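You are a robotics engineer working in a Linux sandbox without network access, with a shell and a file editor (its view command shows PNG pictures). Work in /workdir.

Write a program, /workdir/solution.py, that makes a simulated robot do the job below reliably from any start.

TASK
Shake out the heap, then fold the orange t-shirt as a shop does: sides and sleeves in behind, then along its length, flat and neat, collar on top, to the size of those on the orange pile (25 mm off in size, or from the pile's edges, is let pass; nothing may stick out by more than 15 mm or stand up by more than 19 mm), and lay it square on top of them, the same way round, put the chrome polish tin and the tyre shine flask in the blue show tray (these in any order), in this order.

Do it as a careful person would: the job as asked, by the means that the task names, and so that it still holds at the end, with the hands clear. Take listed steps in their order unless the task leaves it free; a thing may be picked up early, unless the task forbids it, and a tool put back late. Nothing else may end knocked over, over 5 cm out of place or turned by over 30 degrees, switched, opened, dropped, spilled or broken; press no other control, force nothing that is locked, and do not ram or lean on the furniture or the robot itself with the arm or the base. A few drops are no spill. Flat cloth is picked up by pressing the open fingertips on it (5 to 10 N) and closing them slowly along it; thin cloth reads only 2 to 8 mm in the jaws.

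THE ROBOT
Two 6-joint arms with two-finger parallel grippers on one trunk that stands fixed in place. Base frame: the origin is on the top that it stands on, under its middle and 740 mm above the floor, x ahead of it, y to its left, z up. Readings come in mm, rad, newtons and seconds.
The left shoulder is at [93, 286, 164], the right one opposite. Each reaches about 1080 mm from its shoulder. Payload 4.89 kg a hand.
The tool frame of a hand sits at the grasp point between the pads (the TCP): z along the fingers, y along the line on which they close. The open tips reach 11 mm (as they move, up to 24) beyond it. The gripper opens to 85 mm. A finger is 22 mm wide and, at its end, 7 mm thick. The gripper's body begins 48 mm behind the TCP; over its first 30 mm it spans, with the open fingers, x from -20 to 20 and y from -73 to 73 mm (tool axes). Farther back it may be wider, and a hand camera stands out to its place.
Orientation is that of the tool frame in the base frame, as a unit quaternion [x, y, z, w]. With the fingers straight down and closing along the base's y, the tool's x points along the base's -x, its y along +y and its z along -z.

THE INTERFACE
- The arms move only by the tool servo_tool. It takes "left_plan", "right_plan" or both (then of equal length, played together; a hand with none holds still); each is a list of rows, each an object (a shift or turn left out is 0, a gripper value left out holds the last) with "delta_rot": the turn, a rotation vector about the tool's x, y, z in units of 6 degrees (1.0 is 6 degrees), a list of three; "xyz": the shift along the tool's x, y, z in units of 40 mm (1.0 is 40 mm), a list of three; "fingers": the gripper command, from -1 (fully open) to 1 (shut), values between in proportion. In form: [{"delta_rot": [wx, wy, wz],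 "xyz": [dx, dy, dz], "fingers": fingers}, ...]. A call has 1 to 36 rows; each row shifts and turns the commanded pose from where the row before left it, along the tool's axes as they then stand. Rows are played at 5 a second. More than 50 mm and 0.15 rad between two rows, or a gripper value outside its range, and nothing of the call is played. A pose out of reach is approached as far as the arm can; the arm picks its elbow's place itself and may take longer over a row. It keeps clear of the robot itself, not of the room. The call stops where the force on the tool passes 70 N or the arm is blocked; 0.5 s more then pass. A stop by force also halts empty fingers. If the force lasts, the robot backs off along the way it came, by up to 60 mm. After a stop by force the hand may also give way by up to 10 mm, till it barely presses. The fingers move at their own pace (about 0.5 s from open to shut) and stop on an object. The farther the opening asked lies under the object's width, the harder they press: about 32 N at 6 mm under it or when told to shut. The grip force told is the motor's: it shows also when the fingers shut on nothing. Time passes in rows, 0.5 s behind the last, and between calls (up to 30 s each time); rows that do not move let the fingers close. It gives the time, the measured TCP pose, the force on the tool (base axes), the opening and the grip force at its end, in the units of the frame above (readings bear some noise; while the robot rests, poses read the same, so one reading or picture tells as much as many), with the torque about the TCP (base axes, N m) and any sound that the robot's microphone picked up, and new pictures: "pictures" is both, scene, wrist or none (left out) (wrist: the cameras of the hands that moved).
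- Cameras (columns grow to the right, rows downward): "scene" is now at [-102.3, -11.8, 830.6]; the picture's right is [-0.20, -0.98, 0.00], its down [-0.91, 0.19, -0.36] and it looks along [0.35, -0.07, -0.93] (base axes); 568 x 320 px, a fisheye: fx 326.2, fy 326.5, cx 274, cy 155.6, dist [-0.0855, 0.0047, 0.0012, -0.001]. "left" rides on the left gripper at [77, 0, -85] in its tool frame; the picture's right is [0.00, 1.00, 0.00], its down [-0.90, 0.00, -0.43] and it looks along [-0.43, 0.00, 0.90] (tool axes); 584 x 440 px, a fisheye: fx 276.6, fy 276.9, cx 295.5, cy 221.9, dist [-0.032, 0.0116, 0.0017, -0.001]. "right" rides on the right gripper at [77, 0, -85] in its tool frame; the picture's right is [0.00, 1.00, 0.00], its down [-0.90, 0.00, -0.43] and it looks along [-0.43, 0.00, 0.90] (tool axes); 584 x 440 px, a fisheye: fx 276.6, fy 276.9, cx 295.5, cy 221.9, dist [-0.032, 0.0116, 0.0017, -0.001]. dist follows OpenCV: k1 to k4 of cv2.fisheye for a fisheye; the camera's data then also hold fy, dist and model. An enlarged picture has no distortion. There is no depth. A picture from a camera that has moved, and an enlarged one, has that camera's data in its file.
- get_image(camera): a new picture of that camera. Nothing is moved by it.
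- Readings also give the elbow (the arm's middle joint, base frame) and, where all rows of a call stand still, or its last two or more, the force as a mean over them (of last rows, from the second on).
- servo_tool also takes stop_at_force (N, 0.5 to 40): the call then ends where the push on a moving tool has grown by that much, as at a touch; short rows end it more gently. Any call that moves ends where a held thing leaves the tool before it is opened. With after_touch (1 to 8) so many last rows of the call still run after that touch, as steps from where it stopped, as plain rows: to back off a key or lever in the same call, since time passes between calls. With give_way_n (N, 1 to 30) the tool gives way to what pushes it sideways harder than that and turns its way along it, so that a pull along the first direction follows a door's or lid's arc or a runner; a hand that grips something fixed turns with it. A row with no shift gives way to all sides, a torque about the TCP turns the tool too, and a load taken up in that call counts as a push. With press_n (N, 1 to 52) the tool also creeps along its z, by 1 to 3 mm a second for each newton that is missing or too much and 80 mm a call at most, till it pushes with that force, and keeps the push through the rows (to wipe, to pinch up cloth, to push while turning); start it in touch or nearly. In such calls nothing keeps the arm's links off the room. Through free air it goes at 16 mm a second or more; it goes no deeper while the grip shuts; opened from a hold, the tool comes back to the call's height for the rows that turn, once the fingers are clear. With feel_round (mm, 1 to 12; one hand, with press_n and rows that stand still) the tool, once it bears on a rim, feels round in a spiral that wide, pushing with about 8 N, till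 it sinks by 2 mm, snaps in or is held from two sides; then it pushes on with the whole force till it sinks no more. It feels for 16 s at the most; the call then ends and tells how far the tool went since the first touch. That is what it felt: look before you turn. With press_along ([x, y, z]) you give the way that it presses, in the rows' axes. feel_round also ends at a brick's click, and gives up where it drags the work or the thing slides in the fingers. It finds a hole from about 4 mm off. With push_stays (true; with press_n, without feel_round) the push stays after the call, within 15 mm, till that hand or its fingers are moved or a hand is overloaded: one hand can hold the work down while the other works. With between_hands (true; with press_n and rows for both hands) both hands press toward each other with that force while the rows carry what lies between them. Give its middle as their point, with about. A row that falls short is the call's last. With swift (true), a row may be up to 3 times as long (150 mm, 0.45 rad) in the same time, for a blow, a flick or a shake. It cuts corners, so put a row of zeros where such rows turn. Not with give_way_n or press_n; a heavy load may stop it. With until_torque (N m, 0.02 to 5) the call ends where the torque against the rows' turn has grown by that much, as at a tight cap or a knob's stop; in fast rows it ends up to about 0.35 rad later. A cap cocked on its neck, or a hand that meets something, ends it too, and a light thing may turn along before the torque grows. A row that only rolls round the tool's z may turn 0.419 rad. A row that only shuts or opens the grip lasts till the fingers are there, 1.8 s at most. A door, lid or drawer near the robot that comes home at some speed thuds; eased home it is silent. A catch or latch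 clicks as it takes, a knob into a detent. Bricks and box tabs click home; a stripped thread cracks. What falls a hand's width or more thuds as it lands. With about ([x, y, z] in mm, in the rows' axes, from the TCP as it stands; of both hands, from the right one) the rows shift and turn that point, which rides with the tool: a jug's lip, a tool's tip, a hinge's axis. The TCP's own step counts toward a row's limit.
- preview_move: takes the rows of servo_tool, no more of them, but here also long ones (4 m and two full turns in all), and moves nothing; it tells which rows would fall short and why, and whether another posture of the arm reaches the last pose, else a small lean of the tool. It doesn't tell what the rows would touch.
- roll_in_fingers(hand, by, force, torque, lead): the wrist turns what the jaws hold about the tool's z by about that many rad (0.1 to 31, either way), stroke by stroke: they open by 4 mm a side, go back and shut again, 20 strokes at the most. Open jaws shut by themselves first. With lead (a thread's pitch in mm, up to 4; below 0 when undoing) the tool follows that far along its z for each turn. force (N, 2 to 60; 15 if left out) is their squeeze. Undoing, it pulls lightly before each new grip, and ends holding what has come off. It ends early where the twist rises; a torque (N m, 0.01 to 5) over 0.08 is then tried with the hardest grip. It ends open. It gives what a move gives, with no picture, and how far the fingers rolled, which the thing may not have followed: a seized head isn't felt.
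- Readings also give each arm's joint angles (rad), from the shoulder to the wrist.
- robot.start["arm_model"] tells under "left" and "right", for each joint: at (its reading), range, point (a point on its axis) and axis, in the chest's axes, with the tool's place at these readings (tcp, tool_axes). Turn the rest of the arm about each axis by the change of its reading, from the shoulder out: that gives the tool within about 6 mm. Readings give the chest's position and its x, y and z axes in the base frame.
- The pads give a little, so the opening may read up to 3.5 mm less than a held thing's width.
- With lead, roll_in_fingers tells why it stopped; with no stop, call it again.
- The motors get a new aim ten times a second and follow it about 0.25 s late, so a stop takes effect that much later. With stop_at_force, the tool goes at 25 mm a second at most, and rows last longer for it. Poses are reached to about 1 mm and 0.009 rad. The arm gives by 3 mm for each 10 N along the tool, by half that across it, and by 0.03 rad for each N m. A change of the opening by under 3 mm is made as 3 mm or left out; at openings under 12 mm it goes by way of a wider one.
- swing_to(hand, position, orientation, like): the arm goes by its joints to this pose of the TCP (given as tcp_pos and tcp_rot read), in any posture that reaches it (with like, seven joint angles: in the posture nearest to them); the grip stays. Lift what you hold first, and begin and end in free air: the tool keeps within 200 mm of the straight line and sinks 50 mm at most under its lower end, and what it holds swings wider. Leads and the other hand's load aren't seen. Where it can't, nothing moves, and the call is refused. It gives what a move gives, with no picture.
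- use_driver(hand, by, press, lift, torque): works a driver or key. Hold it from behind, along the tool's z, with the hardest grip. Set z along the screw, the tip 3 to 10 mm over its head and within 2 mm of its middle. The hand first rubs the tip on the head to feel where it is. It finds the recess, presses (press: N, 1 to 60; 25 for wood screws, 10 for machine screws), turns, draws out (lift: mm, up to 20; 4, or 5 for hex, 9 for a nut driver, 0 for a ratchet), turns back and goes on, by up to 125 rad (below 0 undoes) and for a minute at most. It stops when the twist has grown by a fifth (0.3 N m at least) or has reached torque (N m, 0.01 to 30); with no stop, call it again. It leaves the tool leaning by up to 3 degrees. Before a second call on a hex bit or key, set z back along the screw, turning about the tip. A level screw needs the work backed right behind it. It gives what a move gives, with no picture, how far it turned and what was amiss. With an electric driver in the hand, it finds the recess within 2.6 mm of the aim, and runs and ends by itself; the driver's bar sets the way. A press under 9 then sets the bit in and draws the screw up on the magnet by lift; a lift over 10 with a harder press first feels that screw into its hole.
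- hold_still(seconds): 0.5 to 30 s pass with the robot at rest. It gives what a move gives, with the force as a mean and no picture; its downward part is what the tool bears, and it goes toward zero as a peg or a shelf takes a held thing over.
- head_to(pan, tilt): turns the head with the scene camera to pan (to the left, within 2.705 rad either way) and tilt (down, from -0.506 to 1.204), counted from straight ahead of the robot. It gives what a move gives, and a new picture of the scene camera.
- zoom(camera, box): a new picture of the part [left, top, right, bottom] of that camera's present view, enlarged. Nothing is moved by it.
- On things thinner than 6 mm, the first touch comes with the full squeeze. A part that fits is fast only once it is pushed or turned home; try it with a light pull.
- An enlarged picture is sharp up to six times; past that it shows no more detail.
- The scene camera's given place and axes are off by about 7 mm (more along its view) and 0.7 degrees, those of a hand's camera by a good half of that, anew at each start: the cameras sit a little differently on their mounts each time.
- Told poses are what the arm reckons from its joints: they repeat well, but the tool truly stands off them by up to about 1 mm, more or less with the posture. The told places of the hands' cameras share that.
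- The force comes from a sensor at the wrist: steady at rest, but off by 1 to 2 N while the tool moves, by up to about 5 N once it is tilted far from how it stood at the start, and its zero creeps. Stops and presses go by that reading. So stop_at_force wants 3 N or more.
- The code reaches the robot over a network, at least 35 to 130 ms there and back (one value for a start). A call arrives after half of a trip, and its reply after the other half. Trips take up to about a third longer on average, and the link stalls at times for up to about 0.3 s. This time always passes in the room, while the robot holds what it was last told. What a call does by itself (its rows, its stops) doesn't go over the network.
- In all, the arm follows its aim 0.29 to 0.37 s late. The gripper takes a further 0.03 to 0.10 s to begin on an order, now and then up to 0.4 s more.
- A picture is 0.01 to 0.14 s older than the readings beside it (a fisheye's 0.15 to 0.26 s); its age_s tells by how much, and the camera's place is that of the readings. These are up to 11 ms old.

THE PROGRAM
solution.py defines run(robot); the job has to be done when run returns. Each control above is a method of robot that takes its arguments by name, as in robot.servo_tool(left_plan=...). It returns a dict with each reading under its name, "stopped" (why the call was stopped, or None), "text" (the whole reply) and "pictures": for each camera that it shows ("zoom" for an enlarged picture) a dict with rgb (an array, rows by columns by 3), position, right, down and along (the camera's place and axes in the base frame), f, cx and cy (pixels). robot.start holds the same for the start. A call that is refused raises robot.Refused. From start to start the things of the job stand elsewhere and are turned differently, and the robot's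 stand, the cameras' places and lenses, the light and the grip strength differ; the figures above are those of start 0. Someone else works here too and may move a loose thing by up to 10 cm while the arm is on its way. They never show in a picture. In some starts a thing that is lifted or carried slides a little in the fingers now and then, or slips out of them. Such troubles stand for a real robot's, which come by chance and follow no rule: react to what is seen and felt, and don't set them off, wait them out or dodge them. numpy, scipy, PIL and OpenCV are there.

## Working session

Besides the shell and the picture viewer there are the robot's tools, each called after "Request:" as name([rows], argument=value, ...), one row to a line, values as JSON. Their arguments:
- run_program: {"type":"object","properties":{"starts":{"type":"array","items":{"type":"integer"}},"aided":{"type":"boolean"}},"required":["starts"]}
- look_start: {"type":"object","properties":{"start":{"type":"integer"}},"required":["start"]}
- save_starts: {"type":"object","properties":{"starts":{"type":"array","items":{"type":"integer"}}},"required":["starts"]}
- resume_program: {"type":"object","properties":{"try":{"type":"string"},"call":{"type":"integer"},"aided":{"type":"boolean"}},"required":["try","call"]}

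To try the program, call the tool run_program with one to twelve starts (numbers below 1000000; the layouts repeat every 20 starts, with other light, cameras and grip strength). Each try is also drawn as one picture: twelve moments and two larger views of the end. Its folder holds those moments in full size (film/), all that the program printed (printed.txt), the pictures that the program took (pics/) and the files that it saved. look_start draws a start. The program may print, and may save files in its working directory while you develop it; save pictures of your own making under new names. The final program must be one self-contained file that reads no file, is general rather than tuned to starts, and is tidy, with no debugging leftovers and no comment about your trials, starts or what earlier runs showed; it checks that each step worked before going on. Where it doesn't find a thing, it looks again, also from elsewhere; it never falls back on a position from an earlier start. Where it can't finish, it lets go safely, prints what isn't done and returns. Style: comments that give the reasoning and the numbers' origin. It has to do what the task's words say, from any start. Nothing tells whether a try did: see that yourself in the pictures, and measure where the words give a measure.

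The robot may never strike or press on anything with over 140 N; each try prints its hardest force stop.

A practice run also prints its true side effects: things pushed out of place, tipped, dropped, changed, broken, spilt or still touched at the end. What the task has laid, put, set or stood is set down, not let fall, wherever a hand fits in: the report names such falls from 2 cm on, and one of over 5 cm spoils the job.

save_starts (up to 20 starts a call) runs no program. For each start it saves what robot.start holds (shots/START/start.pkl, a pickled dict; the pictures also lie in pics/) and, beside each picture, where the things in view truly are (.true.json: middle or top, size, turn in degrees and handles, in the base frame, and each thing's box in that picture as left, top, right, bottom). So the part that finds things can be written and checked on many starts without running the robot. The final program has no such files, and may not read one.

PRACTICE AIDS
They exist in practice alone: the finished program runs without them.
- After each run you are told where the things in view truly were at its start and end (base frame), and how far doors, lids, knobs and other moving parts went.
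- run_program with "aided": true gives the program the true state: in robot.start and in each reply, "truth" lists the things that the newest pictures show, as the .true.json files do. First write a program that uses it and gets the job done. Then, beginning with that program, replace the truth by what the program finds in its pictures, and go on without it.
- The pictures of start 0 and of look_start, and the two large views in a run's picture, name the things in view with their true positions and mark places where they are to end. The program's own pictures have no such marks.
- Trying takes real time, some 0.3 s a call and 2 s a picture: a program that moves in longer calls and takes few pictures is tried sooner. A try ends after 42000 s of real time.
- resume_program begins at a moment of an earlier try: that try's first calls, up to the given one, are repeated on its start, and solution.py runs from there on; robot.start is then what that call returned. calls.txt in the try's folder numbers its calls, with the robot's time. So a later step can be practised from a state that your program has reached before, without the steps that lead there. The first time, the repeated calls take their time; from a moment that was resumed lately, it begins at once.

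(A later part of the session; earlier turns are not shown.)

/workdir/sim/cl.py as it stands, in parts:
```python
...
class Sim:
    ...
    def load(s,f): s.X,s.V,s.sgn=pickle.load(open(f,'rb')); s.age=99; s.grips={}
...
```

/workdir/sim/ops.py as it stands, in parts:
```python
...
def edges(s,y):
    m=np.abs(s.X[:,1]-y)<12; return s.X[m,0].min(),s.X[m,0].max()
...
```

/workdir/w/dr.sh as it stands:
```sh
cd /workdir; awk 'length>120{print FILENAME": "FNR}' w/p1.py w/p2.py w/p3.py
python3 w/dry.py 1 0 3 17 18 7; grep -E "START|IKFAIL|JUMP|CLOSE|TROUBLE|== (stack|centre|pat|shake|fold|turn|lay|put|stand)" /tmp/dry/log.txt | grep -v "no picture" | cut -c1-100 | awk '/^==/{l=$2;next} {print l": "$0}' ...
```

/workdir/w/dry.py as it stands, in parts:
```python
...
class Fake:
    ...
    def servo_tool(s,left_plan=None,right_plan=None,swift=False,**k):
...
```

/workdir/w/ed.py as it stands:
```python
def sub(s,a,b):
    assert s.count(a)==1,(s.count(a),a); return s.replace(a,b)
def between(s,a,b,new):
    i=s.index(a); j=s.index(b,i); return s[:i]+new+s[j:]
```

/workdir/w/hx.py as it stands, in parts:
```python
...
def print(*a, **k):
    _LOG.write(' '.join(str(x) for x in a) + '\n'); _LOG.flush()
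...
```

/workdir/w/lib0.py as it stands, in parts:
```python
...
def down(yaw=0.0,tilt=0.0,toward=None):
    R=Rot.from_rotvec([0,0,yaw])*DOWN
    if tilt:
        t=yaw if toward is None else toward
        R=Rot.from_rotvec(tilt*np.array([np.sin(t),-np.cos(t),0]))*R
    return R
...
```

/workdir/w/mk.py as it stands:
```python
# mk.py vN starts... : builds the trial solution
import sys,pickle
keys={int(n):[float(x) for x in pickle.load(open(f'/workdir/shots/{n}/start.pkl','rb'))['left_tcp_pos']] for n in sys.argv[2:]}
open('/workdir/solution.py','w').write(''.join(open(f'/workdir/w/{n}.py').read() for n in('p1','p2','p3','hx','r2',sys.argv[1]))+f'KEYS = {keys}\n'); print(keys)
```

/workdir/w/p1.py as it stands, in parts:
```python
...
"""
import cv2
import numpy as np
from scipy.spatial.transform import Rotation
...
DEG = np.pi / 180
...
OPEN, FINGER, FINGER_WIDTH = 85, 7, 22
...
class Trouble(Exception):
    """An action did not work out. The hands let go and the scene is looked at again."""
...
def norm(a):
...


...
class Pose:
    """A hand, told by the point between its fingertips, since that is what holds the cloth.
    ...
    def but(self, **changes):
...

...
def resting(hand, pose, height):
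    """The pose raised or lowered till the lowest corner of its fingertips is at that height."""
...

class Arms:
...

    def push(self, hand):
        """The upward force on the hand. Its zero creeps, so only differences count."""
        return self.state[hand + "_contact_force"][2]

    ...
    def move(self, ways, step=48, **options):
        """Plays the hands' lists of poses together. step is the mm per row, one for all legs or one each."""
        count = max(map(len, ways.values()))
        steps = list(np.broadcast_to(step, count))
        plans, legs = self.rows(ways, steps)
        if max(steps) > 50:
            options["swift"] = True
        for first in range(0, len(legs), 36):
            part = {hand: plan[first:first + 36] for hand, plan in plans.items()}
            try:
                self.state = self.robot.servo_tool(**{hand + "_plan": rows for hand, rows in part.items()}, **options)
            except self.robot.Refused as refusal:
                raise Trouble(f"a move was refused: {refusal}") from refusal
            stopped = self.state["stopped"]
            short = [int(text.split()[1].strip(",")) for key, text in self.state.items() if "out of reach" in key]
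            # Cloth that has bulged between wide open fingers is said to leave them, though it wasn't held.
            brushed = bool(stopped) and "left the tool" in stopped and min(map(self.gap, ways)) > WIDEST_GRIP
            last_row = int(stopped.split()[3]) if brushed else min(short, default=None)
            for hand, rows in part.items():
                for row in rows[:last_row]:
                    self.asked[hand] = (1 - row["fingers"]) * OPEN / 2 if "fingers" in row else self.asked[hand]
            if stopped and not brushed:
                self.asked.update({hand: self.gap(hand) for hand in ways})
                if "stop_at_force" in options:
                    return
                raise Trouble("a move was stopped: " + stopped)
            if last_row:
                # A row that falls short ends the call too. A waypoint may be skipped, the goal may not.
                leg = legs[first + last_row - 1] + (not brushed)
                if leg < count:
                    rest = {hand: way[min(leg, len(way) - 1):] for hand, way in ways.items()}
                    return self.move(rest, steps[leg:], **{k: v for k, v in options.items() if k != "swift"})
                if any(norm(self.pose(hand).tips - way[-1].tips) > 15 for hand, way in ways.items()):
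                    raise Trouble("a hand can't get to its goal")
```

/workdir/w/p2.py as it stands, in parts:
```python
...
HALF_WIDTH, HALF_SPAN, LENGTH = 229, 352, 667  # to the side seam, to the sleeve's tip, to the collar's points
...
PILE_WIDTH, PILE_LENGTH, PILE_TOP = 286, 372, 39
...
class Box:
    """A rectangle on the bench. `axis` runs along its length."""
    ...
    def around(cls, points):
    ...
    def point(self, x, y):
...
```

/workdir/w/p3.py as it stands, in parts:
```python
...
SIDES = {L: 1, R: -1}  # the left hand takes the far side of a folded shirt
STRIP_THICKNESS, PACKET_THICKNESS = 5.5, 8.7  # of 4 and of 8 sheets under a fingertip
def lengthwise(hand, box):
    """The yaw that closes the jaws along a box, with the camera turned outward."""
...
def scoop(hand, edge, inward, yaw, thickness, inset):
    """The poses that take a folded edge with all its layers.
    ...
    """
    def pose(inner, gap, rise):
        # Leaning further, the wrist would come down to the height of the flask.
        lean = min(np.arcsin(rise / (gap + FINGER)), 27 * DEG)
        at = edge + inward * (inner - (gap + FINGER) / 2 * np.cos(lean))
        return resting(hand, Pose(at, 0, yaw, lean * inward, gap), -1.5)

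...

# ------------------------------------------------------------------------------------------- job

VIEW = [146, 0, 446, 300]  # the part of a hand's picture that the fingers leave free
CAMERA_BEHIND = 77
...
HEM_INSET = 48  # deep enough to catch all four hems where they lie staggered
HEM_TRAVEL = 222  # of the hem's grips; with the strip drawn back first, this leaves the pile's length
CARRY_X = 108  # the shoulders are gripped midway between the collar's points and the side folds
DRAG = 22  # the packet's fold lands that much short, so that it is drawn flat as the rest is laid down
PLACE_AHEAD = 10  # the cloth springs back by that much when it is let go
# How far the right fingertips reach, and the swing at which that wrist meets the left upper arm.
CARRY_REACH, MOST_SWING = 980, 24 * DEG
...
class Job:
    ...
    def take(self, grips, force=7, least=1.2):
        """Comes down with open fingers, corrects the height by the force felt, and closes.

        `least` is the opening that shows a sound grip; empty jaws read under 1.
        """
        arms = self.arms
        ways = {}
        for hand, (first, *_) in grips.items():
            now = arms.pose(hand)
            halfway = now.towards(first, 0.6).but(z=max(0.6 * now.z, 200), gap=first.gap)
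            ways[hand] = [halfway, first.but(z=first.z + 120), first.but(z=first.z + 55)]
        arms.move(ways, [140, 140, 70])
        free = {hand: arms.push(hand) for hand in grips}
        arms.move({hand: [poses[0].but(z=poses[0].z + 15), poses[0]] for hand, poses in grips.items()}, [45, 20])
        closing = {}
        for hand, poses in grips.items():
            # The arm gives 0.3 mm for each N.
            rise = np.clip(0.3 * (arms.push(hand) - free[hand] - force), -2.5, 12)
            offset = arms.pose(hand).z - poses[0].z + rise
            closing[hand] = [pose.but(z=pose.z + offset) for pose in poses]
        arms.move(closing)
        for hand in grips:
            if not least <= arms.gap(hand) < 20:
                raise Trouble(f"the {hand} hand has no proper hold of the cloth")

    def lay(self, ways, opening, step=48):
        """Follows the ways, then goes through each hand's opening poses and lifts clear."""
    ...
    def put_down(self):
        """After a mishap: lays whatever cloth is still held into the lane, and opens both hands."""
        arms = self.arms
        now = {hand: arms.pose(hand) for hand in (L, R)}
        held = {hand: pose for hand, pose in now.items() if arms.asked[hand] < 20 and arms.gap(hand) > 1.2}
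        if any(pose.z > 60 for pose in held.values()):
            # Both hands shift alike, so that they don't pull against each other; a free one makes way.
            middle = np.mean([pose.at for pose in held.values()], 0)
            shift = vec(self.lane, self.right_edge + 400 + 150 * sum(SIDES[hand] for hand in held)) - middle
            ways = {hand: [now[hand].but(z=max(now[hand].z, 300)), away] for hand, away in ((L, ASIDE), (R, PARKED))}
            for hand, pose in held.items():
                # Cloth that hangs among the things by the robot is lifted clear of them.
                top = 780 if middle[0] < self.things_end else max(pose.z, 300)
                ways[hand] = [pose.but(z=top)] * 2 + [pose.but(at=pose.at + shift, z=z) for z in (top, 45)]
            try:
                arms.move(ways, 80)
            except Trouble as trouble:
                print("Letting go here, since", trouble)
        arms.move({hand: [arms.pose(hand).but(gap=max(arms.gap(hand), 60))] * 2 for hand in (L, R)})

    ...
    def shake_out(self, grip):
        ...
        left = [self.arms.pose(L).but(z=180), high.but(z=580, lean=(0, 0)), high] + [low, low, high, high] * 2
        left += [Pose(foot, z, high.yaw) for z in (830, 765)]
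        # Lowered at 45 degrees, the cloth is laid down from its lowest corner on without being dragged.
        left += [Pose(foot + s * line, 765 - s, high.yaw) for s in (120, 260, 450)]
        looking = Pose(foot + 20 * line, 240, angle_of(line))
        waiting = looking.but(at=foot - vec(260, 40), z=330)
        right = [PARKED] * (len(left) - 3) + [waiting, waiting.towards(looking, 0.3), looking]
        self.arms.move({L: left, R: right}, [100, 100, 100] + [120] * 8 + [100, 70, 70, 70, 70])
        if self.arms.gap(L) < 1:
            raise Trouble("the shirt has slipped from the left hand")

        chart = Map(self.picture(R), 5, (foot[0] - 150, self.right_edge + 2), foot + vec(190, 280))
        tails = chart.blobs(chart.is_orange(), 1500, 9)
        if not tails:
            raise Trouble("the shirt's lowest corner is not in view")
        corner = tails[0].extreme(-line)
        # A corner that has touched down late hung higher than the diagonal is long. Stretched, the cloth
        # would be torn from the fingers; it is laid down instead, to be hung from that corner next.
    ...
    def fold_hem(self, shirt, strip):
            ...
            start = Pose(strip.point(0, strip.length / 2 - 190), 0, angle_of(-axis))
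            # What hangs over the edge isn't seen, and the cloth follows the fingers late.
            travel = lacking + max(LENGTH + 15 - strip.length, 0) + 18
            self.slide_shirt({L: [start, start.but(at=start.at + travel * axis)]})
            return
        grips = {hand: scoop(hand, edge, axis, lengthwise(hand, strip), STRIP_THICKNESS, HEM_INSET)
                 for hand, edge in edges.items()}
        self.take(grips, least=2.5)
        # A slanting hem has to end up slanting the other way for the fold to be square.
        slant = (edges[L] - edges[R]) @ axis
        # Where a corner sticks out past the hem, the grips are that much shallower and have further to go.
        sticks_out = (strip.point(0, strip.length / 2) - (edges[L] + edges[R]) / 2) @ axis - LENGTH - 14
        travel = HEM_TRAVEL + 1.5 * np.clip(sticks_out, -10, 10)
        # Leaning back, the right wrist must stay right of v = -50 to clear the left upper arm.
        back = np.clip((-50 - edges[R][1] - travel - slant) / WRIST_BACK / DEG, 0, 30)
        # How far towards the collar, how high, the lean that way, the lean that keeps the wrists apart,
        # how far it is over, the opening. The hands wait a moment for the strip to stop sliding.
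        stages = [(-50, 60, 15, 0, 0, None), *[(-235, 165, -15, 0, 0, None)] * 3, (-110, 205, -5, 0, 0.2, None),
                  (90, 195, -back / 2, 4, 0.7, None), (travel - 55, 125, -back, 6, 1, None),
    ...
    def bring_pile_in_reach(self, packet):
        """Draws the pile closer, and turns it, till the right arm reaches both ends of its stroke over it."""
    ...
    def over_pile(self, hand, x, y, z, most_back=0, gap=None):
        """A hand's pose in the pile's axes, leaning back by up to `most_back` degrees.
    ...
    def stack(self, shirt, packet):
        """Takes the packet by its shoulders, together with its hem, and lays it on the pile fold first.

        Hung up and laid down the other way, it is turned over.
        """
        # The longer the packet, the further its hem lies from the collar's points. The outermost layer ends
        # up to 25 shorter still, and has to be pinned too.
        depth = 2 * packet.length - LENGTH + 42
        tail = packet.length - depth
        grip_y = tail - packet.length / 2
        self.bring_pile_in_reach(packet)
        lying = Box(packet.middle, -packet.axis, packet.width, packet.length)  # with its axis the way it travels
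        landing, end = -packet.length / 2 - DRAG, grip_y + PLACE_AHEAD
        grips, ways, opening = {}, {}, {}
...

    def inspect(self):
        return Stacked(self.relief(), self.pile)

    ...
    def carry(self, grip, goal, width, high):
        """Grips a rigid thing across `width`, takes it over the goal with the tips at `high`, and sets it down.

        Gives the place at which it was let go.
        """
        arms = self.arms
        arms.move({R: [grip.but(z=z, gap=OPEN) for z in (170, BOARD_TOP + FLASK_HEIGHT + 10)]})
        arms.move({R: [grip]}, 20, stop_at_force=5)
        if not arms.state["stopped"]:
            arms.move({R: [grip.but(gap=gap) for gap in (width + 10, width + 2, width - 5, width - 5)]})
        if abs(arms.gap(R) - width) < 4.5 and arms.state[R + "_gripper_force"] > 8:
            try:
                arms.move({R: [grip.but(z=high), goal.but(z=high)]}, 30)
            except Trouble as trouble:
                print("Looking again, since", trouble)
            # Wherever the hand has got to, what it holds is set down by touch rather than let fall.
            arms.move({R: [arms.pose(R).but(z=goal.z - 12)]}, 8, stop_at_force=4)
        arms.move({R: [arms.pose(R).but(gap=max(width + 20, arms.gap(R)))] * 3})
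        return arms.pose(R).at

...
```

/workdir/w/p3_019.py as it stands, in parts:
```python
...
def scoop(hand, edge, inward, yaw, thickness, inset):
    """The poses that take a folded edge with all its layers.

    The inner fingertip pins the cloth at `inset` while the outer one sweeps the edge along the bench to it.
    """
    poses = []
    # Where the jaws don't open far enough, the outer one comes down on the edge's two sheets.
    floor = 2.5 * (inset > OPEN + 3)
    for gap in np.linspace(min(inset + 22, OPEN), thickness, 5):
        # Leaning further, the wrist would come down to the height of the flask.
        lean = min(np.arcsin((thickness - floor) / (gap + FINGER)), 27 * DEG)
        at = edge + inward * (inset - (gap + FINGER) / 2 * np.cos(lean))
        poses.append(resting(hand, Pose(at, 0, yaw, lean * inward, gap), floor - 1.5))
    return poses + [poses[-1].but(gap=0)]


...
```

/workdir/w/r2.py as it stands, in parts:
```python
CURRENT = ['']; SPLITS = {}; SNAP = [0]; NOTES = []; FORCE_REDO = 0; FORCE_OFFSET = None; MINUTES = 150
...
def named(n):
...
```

View /workdir/w/t.png

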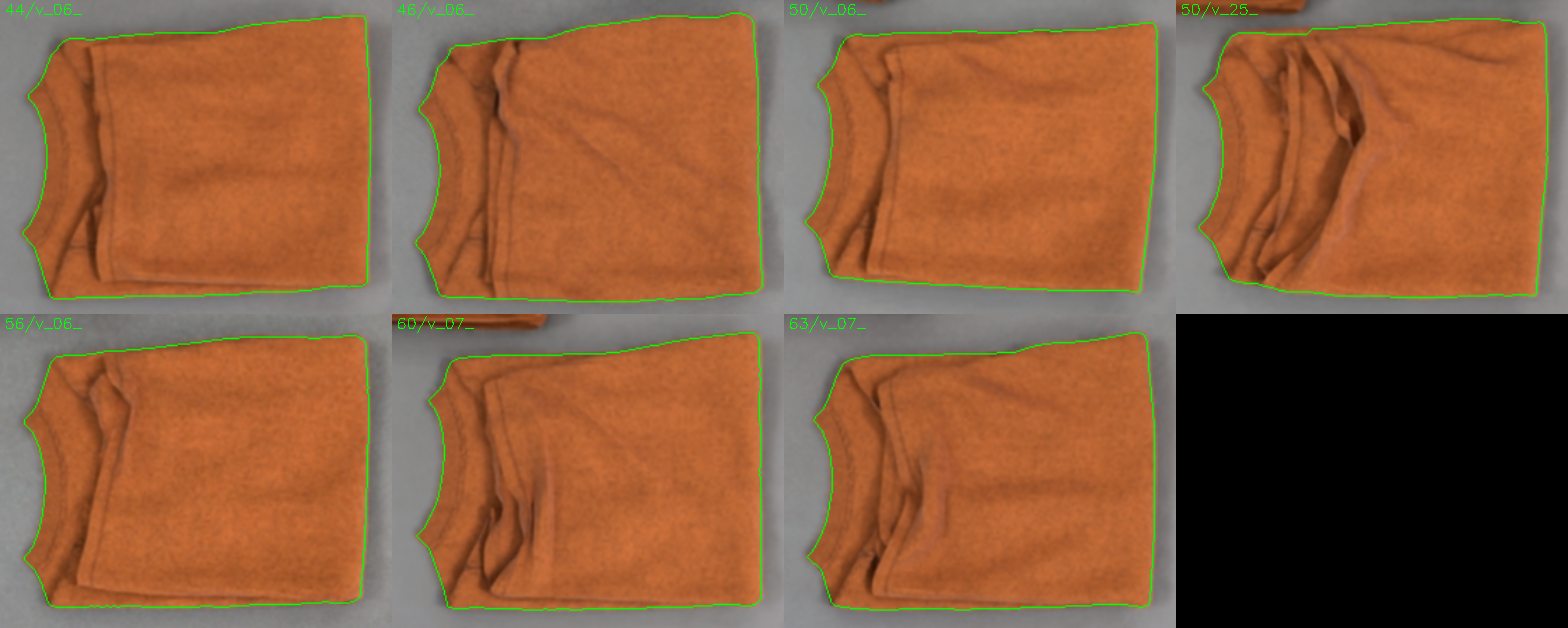

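```bash
cd /workdir && for n in 1 2 3; do cp w/p$n.py w/p${n}_023.py; done && python3 - <<'E'
exec(open('w/ed.py').read())
s=open('w/p3.py').read()
s=between(s,'''    def pose(inner, gap, rise):''','''

# ------------------------------------------------------------------------------------------- job''','''    poses = []
    # Where the jaws don't open far enough, the outer one comes down on the edge's two sheets.
    floor = 2.5 * (inset > OPEN + 3)
    for gap in np.linspace(min(inset + 14, OPEN), thickness, 5):
        # Leaning further, the wrist would come down to the height of the flask.
        lean = min(np.arcsin((thickness - floor) / (gap + FINGER)), 27 * DEG)
        at = edge + inward * (inset - (gap + FINGER) / 2 * np.cos(lean))
        poses.append(resting(hand, Pose(at, 0, yaw, lean * inward, gap), floor - 1.5))
    return poses + [poses[-1].but(gap=0)]
''')
s=sub(s,'''HEM_TRAVEL = 222  # of the hem's grips; with the strip drawn back first, this leaves the pile's length''',
'''HEM_TRAVEL = 232  # of the hem's grips; with the strip drawn back first, this leaves nearly the pile's length''')
s=sub(s,'''        # A slanting hem has to end up slanting the other way for the fold to be square.
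        slant = (edges[L] - edges[R]) @ axis
''','''        # A slanting hem has to end up slanting the other way for the fold to be square. The far side
        # bulges, and so is longer by 8 than it seems.
        slant = (edges[L] - edges[R]) @ axis - 8
''')
s=between(s,'''DRAG = 22''','''# How far the right fingertips''','''SHOULDER_INSET = 59  # from the collar's points to the last grips, which have to be clear of the hem
OVERHANG = 12  # the packet's fold is laid that far past the pile's end, and rolls in as the front is drawn out
PLACE_AHEAD = 16  # the cloth springs back by 8 each time it is let go
''')
s=between(s,'''        # The longer the packet, the further its hem''','''    def inspect(self)''','''        # The longer the packet, the further its hem lies from the collar's points. It is pinned as far in
        # as the jaws span from the shoulders' edges, 19 below those points, and at least 16 beyond the hem.
        depth = max(OPEN + 19, 2 * packet.length - LENGTH + 21)
        tail = packet.length - depth
        self.bring_pile_in_reach(packet)
        lying = Box(packet.middle, -packet.axis, packet.width, packet.length)  # with its axis the way it travels
        fold = -PILE_LENGTH / 2 - OVERHANG
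        end = fold + tail - 5  # the bend below the fingers takes up 5
        grips, ways = {}, {}
        for hand, side in SIDES.items():
            x, yaw = side * CARRY_X, lengthwise(hand, lying)
            pin = lying.point(x, depth - packet.length / 2)
            edge = shirt.edge(pin, packet.axis)
            grips[hand] = scoop(hand, edge, lying.axis, yaw, PACKET_THICKNESS, norm(pin - edge))
            lifting = ((25, 80, 20, 0), (110, tail - 40, 10, 3), (170, tail + PILE_TOP + 60, 0, 7))
            ways[hand] = [Pose(pin + y * lying.axis, z, yaw, (lean * lying.axis - side * apart * lying.across) * DEG)
                          for y, z, lean, apart in lifting]
            # The fold lands 10 short, so that it is drawn flat as the rest is laid down.
            laying = ((fold + 10, tail + 50, 0), (fold - 10, tail + 5, 0), (end - 90, 120, 20),
                      (end - 30, 55, 25), (end, 18, 25))
            ways[hand] += [self.over_pile(hand, x, *stage) for stage in laying]
        self.take(grips, 10, least=3.5)
        self.arms.move(ways, [40, 48, 48, 40, 20, 45, 35, 25])
        self.draw_out(end, depth - SHOULDER_INSET)

    def draw_out(self, y, rise):
        """Shifts the grips at y up the shoulders, which frees the hem, and draws the front to the pile's end."""
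        end = PILE_LENGTH / 2 - SHOULDER_INSET + PLACE_AHEAD
        # The arms follow 0.3 s late, so they wait for two rows before the fingers shut or open.
        drawing = [*[(y, 18, 25, 26)] * 2, *[(y + 0.3 * rise, 18 + 0.95 * rise, 25, gap) for gap in (26, 26, 26, 0, 0)],
                   (end - 30, 45, 25), *[(end, 14, 25)] * 3]
        ways, opening = {}, {}
        for hand, side in SIDES.items():
            ways[hand], opening[hand] = [self.over_pile(hand, side * CARRY_X, *stage) for stage in drawing], []
            # The hands go on while they open, so that the rear fingers don't push the cloth back, and then
            # stroke the shoulders flat with them.
            for dy, gap in ((14, 25), (24, 45), (34, 60), (SHOULDER_INSET + 20, 60)):
                pose = self.over_pile(hand, side * CARRY_X, end + dy, 0, 15, gap)
                rear_rise = max(-(gap + FINGER) * (pose.lean @ self.pile.axis), 0)
                opening[hand].append(resting(hand, pose, PILE_TOP + max(15 - rear_rise, 3)))
        self.lay(ways, opening, 25)

''')
open('w/p3.py','w').write(s)

s=open('w/p1.py').read()
s=sub(s,'''    def push(self, hand):''','''    def holds(self, hand):
        """Whether the jaws press on something; shut on nothing, they read under 1."""
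        return self.gap(hand) > 1.2 and self.state[hand + "_gripper_force"] > 8

    def push(self, hand):''')
s=between(s,'''            part = {hand: plan[first''','''            if last_row:''','''            part = {hand: plan[first:first + 36] for hand, plan in plans.items()}
            held = {hand: self.asked[hand] for hand in ways if self.holds(hand)}
            try:
                self.state = self.robot.servo_tool(**{hand + "_plan": rows for hand, rows in part.items()}, **options)
            except self.robot.Refused as refusal:
                raise Trouble(f"a move was refused: {refusal}") from refusal
            stopped = self.state["stopped"]
            short = [int(text.split()[1].strip(",")) for key, text in self.state.items() if "out of reach" in key]
            parted = bool(stopped) and "left the tool" in stopped
            last_row = int(stopped.split()[3]) if parted else min(short, default=None)
            for hand, rows in part.items():
                for row in rows[:last_row]:
                    self.asked[hand] = (1 - row["fingers"]) * OPEN / 2 if "fingers" in row else self.asked[hand]
            # Cloth that has only brushed the fingers is said to leave them too; then the move goes on.
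            brushed = parted and all(self.holds(hand) or self.asked[hand] > gap + 1 for hand, gap in held.items())
            if stopped and not brushed:
                self.asked.update({hand: self.gap(hand) for hand in ways})
                if "stop_at_force" in options:
                    return
                raise Trouble("a move was stopped: " + stopped)
''')
open('w/p1.py','w').write(s)
s=open('w/p3.py').read()
s=sub(s,'''if arms.asked[hand] < 20 and arms.gap(hand) > 1.2}''','''if arms.holds(hand) and arms.gap(hand) < 20}''')
s=sub(s,'''if abs(arms.gap(R) - width) < 4.5 and arms.state[R + "_gripper_force"] > 8:''','''if arms.holds(R) and abs(arms.gap(R) - width) < 4.5:''')
s=sub(s,'''        if self.arms.gap(L) < 1:
''','''        if not self.arms.holds(L):
''')
open('w/p3.py','w').write(s)
E
grep -ohE " w[0-2]\.[0-9] g[0-9]+" runs/02*/log.txt runs/019*/log.txt | awk '{print $1}' | sort | uniq -c | head -30; grep -ohE " w([0-9]|1[0-9])\.[0-9] g[0-9] " runs/02*/log.txt runs/019*/log.txt | sort | uniq -c | head; cat w/dry.py | head -80
```

```text
    346 w0.0
      4 w2.3
      1 w2.4
      1 w2.5
      1 w2.7
      2 w2.8
      6 w2.9
      3  w0.0 g0 
      1  w0.0 g8 
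      2  w0.0 g9 
      2  w2.9 g9 
      1  w3.5 g9 
      2  w3.9 g6 
      1  w4.0 g6 
      1  w4.0 g8 
      1  w4.3 g3 
      2  w4.3 g8 
# kinematic dry run of the rehearsal: a fake robot that follows the rows with IK
import sys,pickle,os,numpy as np
from scipy.spatial.transform import Rotation as Rot
os.makedirs('/tmp/dry',exist_ok=True); os.chdir('/tmp/dry')
K={}; exec(open('/workdir/w/lib0.py').read().replace("'log.txt'","'x.txt'"),K)
S={}; exec(''.join(open(f'/workdir/w/{n}.py').read() for n in ('p1','p2','p3','hx','r1')),S); globals().update({k:v for k,v in S.items() if k!='print' and not k.startswith('__')})
C={'__name__':'c'}; exec(open('/workdir/w/clear.py').read(),C)
class Fake:
    Refused=KeyError
    def __init__(s,n):
        s.start=pickle.load(open(f'/workdir/shots/{n}/start.pkl','rb')); s.st={k:v for k,v in s.start.items() if k not in('pictures','text')}
        s.arm={h:K['Arm'](s.start['arm_model'][h],np.array(s.start['chest position'])) for h in('left','right')}
        s.q={h:s.arm[h].at.copy() for h in s.arm}; s.t=0
    def servo_tool(s,left_plan=None,right_plan=None,swift=False,**k):
        Q={h:[s.q[h]] for h in s.q}
        for h,pl in(('left',left_plan),('right',right_plan)):
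            if not pl: continue
            p=np.array(s.st[h+'_tcp_pos']); R=Rot.from_quat(s.st[h+'_tcp_rot'])
            for i,r in enumerate(pl):
                d=np.array(r['xyz'])*40; w=np.array(r['delta_rot'])*np.radians(6); f=3 if swift else 1
                assert np.linalg.norm(d)<=50*f and np.linalg.norm(w)<=.15*f,(d,w)
                p=p+R.apply(d); R=R*Rot.from_rotvec(w); q=s.arm[h].ik(p,R,s.q[h])
                if 'fingers' in r: s.st[h+'_grip_width']=max(4,(1-r['fingers'])*42.5)
                if q is None: S['print']('   IKFAIL',h,i,B3(p).round(),s.q[h].round(2))
                else:
                    if np.abs(q-s.q[h]).max()>0.7: S['print']('   JUMP',h,i,(q-s.q[h]).round(2))
                    s.q[h]=q
                Q[h].append(s.q[h])
            s.st[h+'_joint angles']=list(s.q[h]); s.st[h+'_tcp_pos']=list(p); s.st[h+'_tcp_rot']=list(R.as_quat())
        c=min((C['clearance'](Q['left'][min(i,len(Q['left'])-1)],Q['right'][min(i,len(Q['right'])-1)]),i) for i in range(max(map(len,Q.values()))))
        if c[0][0]<75: S['print']('   CLOSE %.0f %s %s'%c[0],'row',c[1],'of',len(left_plan or right_plan))
        s.t+=0.2*len(left_plan or right_plan)+.6; s.st['time_s']=round(s.t,1)
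        return dict(s.st,text='',stopped=None)
LAY={1:(-495,275,921,4,14),0:(-445,258,850,21,0),3:(-395,337,941,70,-1),17:(-495,240,815,-23,-6),18:(-495,337,916,-4,-17),7:(-495,320,947,-23,4)}
class Heap:
    outline=np.array([[480.,-170],[600,-300],[650,-200]]); middle=np.array([600.,-230])
    def inward(s,p): return np.array([0.9,-0.43])
for n in map(int,sys.argv[1:]):
    S['print']('START',n); e,te,pu,pv,py=LAY[n]
    job=Job(Logged(Fake(n))); job.notes=[]; job.right_edge=e; job.left_edge=e+810; job.things_end=te; job.flask_end=te-100; job.home=job.pile=Box(vec(pu,pv),heading((90+py)*DEG),286,372)
    job.heap=Heap(); job.tray=Box(vec(187,-131),heading(117*DEG),130,170)
    def pic(h): raise Trouble('no picture')
    job.picture=pic
    sp=job.slide_pile
    def slide(goal): sp(goal); job.true=goal
    def fp(near,top=0,beside=None): job.withdraw(Pose(near+vec(17,0),440,0)); return job.true
    job.true=job.pile; job.slide_pile=slide; job.find_pile=fp
    rehearse(job,False)
```

```bash
cd /workdir && python3 - <<'E'
exec(open('w/ed.py').read())
s=open('w/p1.py').read()
s=sub(s,'''        """Whether the jaws press on something; shut on nothing, they read under 1."""
        return self.gap(hand) > 1.2 and self.state[hand + "_gripper_force"] > 8
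''','''        """Whether something keeps the jaws apart; empty ones get within 1 of what is asked."""
        return self.gap(hand) > self.asked[hand] + 1.2
''')
s=sub(s,'''                self.asked.update({hand: self.gap(hand) for hand in ways})
''','''                self.asked.update({hand: held.get(hand, self.gap(hand)) for hand in ways})
''')
open('w/p1.py','w').write(s)
s=open('w/p3.py').read()
s=sub(s,'''        """Comes down with open fingers, corrects the height by the force felt, and closes.

        `least` is the opening that shows a sound grip; empty jaws read under 1.
        """''','''        """Comes down with open fingers, corrects the height by the force felt, and closes.

        `least` is the opening that shows a sound grip.
        """''')
open('w/p3.py','w').write(s)
E
cat > w/v24.py <<'E'
MINUTES = 75
VARIANTS = {}
def hands(self, name):
    for h in (L, R): cv2.imwrite('h_%02d_%s_%s.png' % (SNAP[0], h, name), self.robot.get_image(camera=h)['pictures'][h]['rgb'][:, :, ::-1])
named('draw_out')
@around('lay')
def _(f, self, ways, opening, step=48):
    if CURRENT[0] != 'draw_out': return f(self, ways, opening, step)
    hands(self, 'a')
    self.arms.move({h: w[:7] for h, w in ways.items()}, step); hands(self, 'b')
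    f(self, {h: w[7:] for h, w in ways.items()}, opening, step)
@around('neaten')
def _(f, self):
    self.inspect(); f(self)
E
bash w/dr.sh; python3 w/mk.py v24 44 46 50 56 60 63 >/dev/null
```

```text
: START 1
stand_up: START 0
stand_up: START 3
lay_face_down:    JUMP left 3 [ 0.3  0.1 -0.2 -0.1  0.   0.7]
lay_face_down:    JUMP left 4 [ 0.3  0.1 -0.2 -0.1  0.   0.7]
stack:    CLOSE 74 upper w1 row 33 of 35
shake_out:    JUMP left 2 [ 0.3  0.1 -0.1 -0.   0.   0.7]
stand_up: START 17
stand_up: START 18
stack:    CLOSE 75 upper w1 row 34 of 34
stack:    CLOSE 75 upper w1 row 0 of 21
stand_up: START 7
stack:    CLOSE 69 upper w1 row 33 of 34
stack:    CLOSE 69 upper w1 row 0 of 21
```

```bash
cd /workdir && python3 - <<'E'
import pickle,glob,re,collections
c=collections.Counter()
for f in glob.glob('runs/*/log.pkl'):
    try:
        for e in pickle.load(open(f,'rb')):
            o=e[-1]
            if isinstance(o,dict) and o.get('stopped'): c[re.sub(r'\d+','N',o['stopped'])[:110]]+=1
    except Exception as ex: pass
for k,v in c.most_common(): print(v,k)
E
```

```text
136 stopped in row N (right hand): the force on the tool changed by as much as was asked; the commanded pose now l
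24 stopped in row N (left hand): the held thing left the tool; the commanded pose is now the measured one
8 stopped in row N (right hand): the held thing left the tool; the commanded pose is now the measured one
5 stopped in row N (left hand): the force on the tool passed its limit at N N (the readings are from after the s
4 stopped in row N (left hand): the force on the tool changed by as much as was asked; the commanded pose now li
2 stopped in row N (right hand): the arm was blocked (forearm on something outside); the commanded pose is now t
1 stopped in row N (left hand): the arm was blocked (arm near the other arm); the commanded pose is now the meas
1 stopped in row N (left hand): the arm was blocked (hand on the other arm); the commanded pose is now the measu
1 stopped in row N (right hand): the force on the tool passed its limit at N N (the readings are from after the 
```

```bash
cd /workdir && python3 - <<'E'
exec(open('w/ed.py').read())
s=open('w/p1.py').read()
s=between(s,'''            stopped = self.state["stopped"]
''','''                if "stop_at_force" in options''','''            stopped = self.state["stopped"] or ""
            remarks = " ".join([stopped] + [text for key, text in self.state.items() if "out of reach" in key])
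            last_row = min(map(int, re.findall(r"rows? (\\d+)", remarks)), default=None)
            for hand, rows in part.items():
                for row in rows[:last_row]:
                    self.asked[hand] = (1 - row["fingers"]) * OPEN / 2 if "fingers" in row else self.asked[hand]
            # Cloth that has only brushed the fingers is said to leave them too; then the move goes on.
            lost = any(not self.holds(hand) and self.asked[hand] <= gap for hand, gap in held.items())
            brushed = "left the tool" in stopped and not lost
            if stopped and not brushed:
''')
s=sub(s,'''import cv2
''','''import re

import cv2
''')
open('w/p1.py','w').write(s)
import pickle,glob,re,collections
c=collections.Counter()
for f in glob.glob('runs/*/log.pkl'):
    try:
        for e in pickle.load(open(f,'rb')):
            for k,v in e[-1].items():
                if 'out of reach' in k: c[k+' -> '+re.sub(r'\d+','N',v)[:110]]+=1
    except Exception as ex: pass
print(c)
E
sed -n '/def move/,$p' w/p1.py; bash w/dr.sh | grep -v CLOSE; python3 w/mk.py v24 44 46 50 56 60 63 >/dev/null
```

```text
Counter({"left hand out of reach, approached as far as the arm can -> row N (row N: the arm would meet the robot's body; short by N.N mm and N.N rad)": 37, 'right hand out of reach, approached as far as the arm can -> row N (row N: the arm would meet the other arm; short by N.N mm and N.N rad)': 29, 'left hand out of reach, approached as far as the arm can -> row N (row N: joint N at its end (N is at the shoulder); short by N.N mm and N.N rad)': 14, 'right hand out of reach, approached as far as the arm can -> row N (row N: joint N at its end (N is at the shoulder); short by N.N mm and N.N rad)': 12, 'left hand out of reach, approached as far as the arm can -> row N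 (row N: the arm would meet the other arm; short by N.N mm and N.N rad)': 12, "left hand out of reach, approached as far as the arm can -> row N (row N: the arm can't take that pose from this posture; short by N.N mm and N.N rad)": 2})
    def move(self, ways, step=48, **options):
        """Plays the hands' lists of poses together. step is the mm per row, one for all legs or one each."""
        count = max(map(len, ways.values()))
        steps = list(np.broadcast_to(step, count))
        plans, legs = self.rows(ways, steps)
        if max(steps) > 50:
            options["swift"] = True
        for first in range(0, len(legs), 36):
            part = {hand: plan[first:first + 36] for hand, plan in plans.items()}
            held = {hand: self.asked[hand] for hand in ways if self.holds(hand)}
            try:
                self.state = self.robot.servo_tool(**{hand + "_plan": rows for hand, rows in part.items()}, **options)
            except self.robot.Refused as refusal:
                raise Trouble(f"a move was refused: {refusal}") from refusal
            stopped = self.state["stopped"] or ""
            remarks = " ".join([stopped] + [text for key, text in self.state.items() if "out of reach" in key])
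            last_row = min(map(int, re.findall(r"rows? (\d+)", remarks)), default=None)
            for hand, rows in part.items():
                for row in rows[:last_row]:
                    self.asked[hand] = (1 - row["fingers"]) * OPEN / 2 if "fingers" in row else self.asked[hand]
            # Cloth that has only brushed the fingers is said to leave them too; then the move goes on.
            lost = any(not self.holds(hand) and self.asked[hand] <= gap for hand, gap in held.items())
            brushed = "left the tool" in stopped and not lost
            if stopped and not brushed:
                if "stop_at_force" in options:
                    return
                raise Trouble("a move was stopped: " + stopped)
            if last_row:
                # A row that falls short ends the call too. A waypoint may be skipped, the goal may not.
                leg = legs[first + last_row - 1] + (not brushed)
                if leg < count:
                    rest = {hand: way[min(leg, len(way) - 1):] for hand, way in ways.items()}
                    return self.move(rest, steps[leg:], **{k: v for k, v in options.items() if k != "swift"})
                if any(norm(self.pose(hand).tips - way[-1].tips) > 15 for hand, way in ways.items()):
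                    raise Trouble("a hand can't get to its goal")
: START 1
stand_up: START 0
stand_up: START 3
lay_face_down:    JUMP left 3 [ 0.3  0.1 -0.2 -0.1  0.   0.7]
lay_face_down:    JUMP left 4 [ 0.3  0.1 -0.2 -0.1  0.   0.7]
shake_out:    JUMP left 2 [ 0.3  0.1 -0.1 -0.   0.   0.7]
stand_up: START 17
stand_up: START 18
stand_up: START 7
```

Request:
run_program(starts=[44,46,50,56,60,63], aided=true)

```text
start 44: the program ran to its end; ended at 379 s after 208 calls; force stops 0; side effects: none; picture: runs/024_start44/film.png
truly, at the start (base frame, mm): orange t-shirt middle [590.0, 262.0, 44.0], its own corners (two of the hem, then the upper outer ends) [[518.0, 323.0, 4.0], [611.0, 268.0, 2.0], [444.0, 230.0, 12.0], [583.0, 353.0, 1.0]], the middle of its top edge [645.0, 162.0, 5.0], 12% lying open; chrome polish tin middle [372.0, -215.0, 28.0], turned 3.0 degrees; meet tray top [223.0, 66.0, 4.0], turned 29.0 degrees; tyre shine flask middle [367.0, -125.0, 62.0], turned 3.0 degrees; polish board middle [369.0, -170.0, 5.0], turned 3.0 degrees; folded orange t-shirt middle [679.0, 692.0, 29.0], turned 43.0 degrees; folded orange t-shirt middle [687.0, 692.0, 10.0], turned 40.0 degrees; white washing tub middle [959.0, 442.0, 40.0], turned 45.0 degrees
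truly, at the end (base frame, mm): orange t-shirt middle [733.0, 626.0, 52.0], its own corners (two of the hem, then the upper outer ends) [[602.0, 667.0, 41.0], [670.0, 756.0, 49.0], [665.0, 630.0, 60.0], [742.0, 673.0, 57.0]], the middle of its top edge [632.0, 773.0, 41.0], 27% lying open; chrome polish tin middle [242.0, 33.0, 22.0], turned 3.0 degrees; meet tray top [223.0, 66.0, 4.0], turned 29.0 degrees; tyre shine flask middle [204.0, 100.0, 56.0], turned 29.0 degrees; polish board middle [369.0, -170.0, 5.0], turned 3.0 degrees
shake_out lay_diagonal lay_face_down fold_side fold_hem turn_packet turn_packet stack draw_out pat pat pat =it is not of the pile's size

start 46: the program ran to its end; ended at 369 s after 208 calls; force stops 0; side effects: none; picture: runs/024_start46/film.png
truly, at the start (base frame, mm): orange t-shirt middle [570.0, 218.0, 44.0], its own corners (two of the hem, then the upper outer ends) [[642.0, 158.0, 4.0], [549.0, 213.0, 2.0], [715.0, 250.0, 12.0], [576.0, 128.0, 1.0]], the middle of its top edge [515.0, 318.0, 5.0], 12% lying open; chrome polish tin middle [407.0, -196.0, 28.0], turned 41.0 degrees; meet tray top [224.0, 68.0, 4.0], turned 18.0 degrees; tyre shine flask middle [348.0, -128.0, 62.0], turned 41.0 degrees; polish board middle [378.0, -162.0, 5.0], turned 41.0 degrees
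truly, at the end (base frame, mm): orange t-shirt middle [705.0, 635.0, 51.0], its own corners (two of the hem, then the upper outer ends) [[567.0, 673.0, 47.0], [639.0, 736.0, 48.0], [626.0, 644.0, 44.0], [721.0, 685.0, 54.0]], the middle of its top edge [577.0, 760.0, 41.0], 27% lying open; chrome polish tin middle [233.0, 32.0, 22.0], turned 41.0 degrees; meet tray top [224.0, 68.0, 4.0], turned 18.0 degrees; tyre shine flask middle [210.0, 103.0, 56.0], turned 18.0 degrees; polish board middle [378.0, -162.0, 5.0], turned 41.0 degrees
shake_out lay_diagonal lay_face_down fold_side fold_hem turn_packet turn_packet stack draw_out pat pat pat =None

start 50: the program ran to its end; ended at 367 s after 208 calls; force stops 0; side effects: none; picture: runs/024_start50/film.png
truly, at the start (base frame, mm): orange t-shirt middle [519.0, 191.0, 44.0], its own corners (two of the hem, then the upper outer ends) [[447.0, 252.0, 4.0], [540.0, 197.0, 2.0], [374.0, 159.0, 12.0], [513.0, 282.0, 1.0]], the middle of its top edge [574.0, 92.0, 5.0], 12% lying open; chrome polish tin middle [411.0, -146.0, 28.0], turned 149.0 degrees; meet tray top [209.0, -14.0, 4.0], turned 31.0 degrees; tyre shine flask middle [364.0, -222.0, 62.0], turned 149.0 degrees; polish board middle [387.0, -184.0, 5.0], turned 149.0 degrees
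truly, at the end (base frame, mm): orange t-shirt middle [634.0, 548.0, 51.0], its own corners (two of the hem, then the upper outer ends) [[561.0, 587.0, 57.0], [563.0, 680.0, 49.0], [576.0, 552.0, 46.0], [650.0, 596.0, 54.0]], the middle of its top edge [525.0, 688.0, 41.0], 28% lying open; chrome polish tin middle [230.0, -47.0, 22.0], turned 148.0 degrees; meet tray top [209.0, -14.0, 4.0], turned 31.0 degrees; tyre shine flask middle [192.0, 18.0, 56.0], turned -149.0 degrees; polish board middle [387.0, -184.0, 5.0], turned 149.0 degrees
shake_out lay_diagonal lay_face_down fold_side fold_hem turn_packet turn_packet stack draw_out pat pat pat =it lies off the pile's edges

start 56: the program ran to its end; ended at 378 s after 213 calls; force stops 0; side effects: none; picture: runs/024_start56/film.png
truly, at the start (base frame, mm): orange t-shirt middle [535.0, 183.0, 44.0], its own corners (two of the hem, then the upper outer ends) [[606.0, 123.0, 4.0], [514.0, 178.0, 2.0], [680.0, 215.0, 12.0], [541.0, 92.0, 1.0]], the middle of its top edge [479.0, 283.0, 5.0], 12% lying open; chrome polish tin middle [286.0, -194.0, 28.0], turned -49.0 degrees; meet tray top [207.0, 24.0, 4.0], turned 82.0 degrees; tyre shine flask middle [354.0, -134.0, 62.0], turned -49.0 degrees; polish board middle [320.0, -164.0, 5.0], turned -49.0 degrees
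truly, at the end (base frame, mm): orange t-shirt middle [655.0, 566.0, 51.0], its own corners (two of the hem, then the upper outer ends) [[541.0, 589.0, 49.0], [587.0, 699.0, 53.0], [584.0, 559.0, 50.0], [663.0, 620.0, 52.0]], the middle of its top edge [527.0, 682.0, 41.0], 26% lying open; chrome polish tin middle [246.0, 22.0, 22.0], turned -49.0 degrees; meet tray top [207.0, 24.0, 4.0], turned 82.0 degrees; tyre shine flask middle [172.0, 32.0, 56.0], turned -97.0 degrees; polish board middle [320.0, -164.0, 5.0], turned -49.0 degrees
shake_out lay_diagonal lay_face_down fold_side fold_hem turn_packet turn_packet stack draw_out pat pat pat =it lies off the pile's edges

start 60: the program ran to its end; ended at 384 s after 223 calls; force stops 0; side effects: none; picture: runs/024_start60/film.png
truly, at the start (base frame, mm): orange t-shirt middle [519.0, 262.0, 44.0], its own corners (two of the hem, then the upper outer ends) [[447.0, 323.0, 4.0], [540.0, 268.0, 2.0], [374.0, 230.0, 12.0], [513.0, 353.0, 1.0]], the middle of its top edge [574.0, 162.0, 5.0], 12% lying open; chrome polish tin middle [289.0, -126.0, 28.0], turned -173.0 degrees; meet tray top [196.0, 72.0, 4.0], turned 42.0 degrees; tyre shine flask middle [300.0, -215.0, 62.0], turned -173.0 degrees; folded orange t-shirt middle [586.0, 616.0, 29.0], turned 45.0 degrees; folded orange t-shirt middle [594.0, 616.0, 10.0], turned 42.0 degrees; white washing tub middle [882.0, 441.0, 40.0], turned 44.0 degrees; polish board middle [295.0, -170.0, 5.0], turned -173.0 degrees
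truly, at the end (base frame, mm): orange t-shirt middle [630.0, 560.0, 51.0], its own corners (two of the hem, then the upper outer ends) [[505.0, 623.0, 52.0], [592.0, 708.0, 47.0], [552.0, 575.0, 50.0], [665.0, 599.0, 53.0]], the middle of its top edge [513.0, 685.0, 41.0], 26% lying open; chrome polish tin middle [220.0, 40.0, 22.0], turned -173.0 degrees; meet tray top [196.0, 72.0, 4.0], turned 42.0 degrees; tyre shine flask middle [166.0, 99.0, 56.0], turned -138.0 degrees; polish board middle [295.0, -171.0, 5.0], turned -173.0 degrees
shake_out lay_diagonal lay_face_down fold_side fold_hem fold_hem turn_packet turn_packet stack draw_out pat pat pat =it lies off the pile's edges

start 63: the program ran to its end; ended at 378 s after 216 calls; force stops 0; side effects: none; picture: runs/024_start63/film.png
truly, at the start (base frame, mm): orange t-shirt middle [519.0, 333.0, 44.0], its own corners (two of the hem, then the upper outer ends) [[447.0, 393.0, 4.0], [540.0, 338.0, 2.0], [374.0, 301.0, 12.0], [513.0, 424.0, 1.0]], the middle of its top edge [574.0, 233.0, 5.0], 12% lying open; chrome polish tin middle [368.0, 18.0, 28.0], turned 176.0 degrees; meet tray top [174.0, 84.0, 4.0], turned 45.0 degrees; tyre shine flask middle [362.0, -72.0, 62.0], turned 176.0 degrees; polish board middle [365.0, -27.0, 5.0], turned 176.0 degrees; folded orange t-shirt middle [616.0, 715.0, 29.0], turned 44.0 degrees; folded orange t-shirt middle [624.0, 715.0, 10.0], turned 41.0 degrees; blue show tray middle [174.0, 84.0, 15.0], turned 45.0 degrees
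truly, at the end (base frame, mm): orange t-shirt middle [628.0, 719.0, 51.0], its own corners (two of the hem, then the upper outer ends) [[526.0, 765.0, 48.0], [543.0, 878.0, 48.0], [570.0, 707.0, 53.0], [650.0, 765.0, 49.0]], the middle of its top edge [496.0, 837.0, 41.0], 27% lying open; chrome polish tin middle [200.0, 58.0, 22.0], turned 176.0 degrees; meet tray top [174.0, 84.0, 4.0], turned 45.0 degrees; tyre shine flask middle [146.0, 111.0, 56.0], turned -134.0 degrees
shake_out lay_diagonal lay_face_down fold_side fold_hem fold_hem turn_packet turn_packet stack draw_out pat pat pat =None
```

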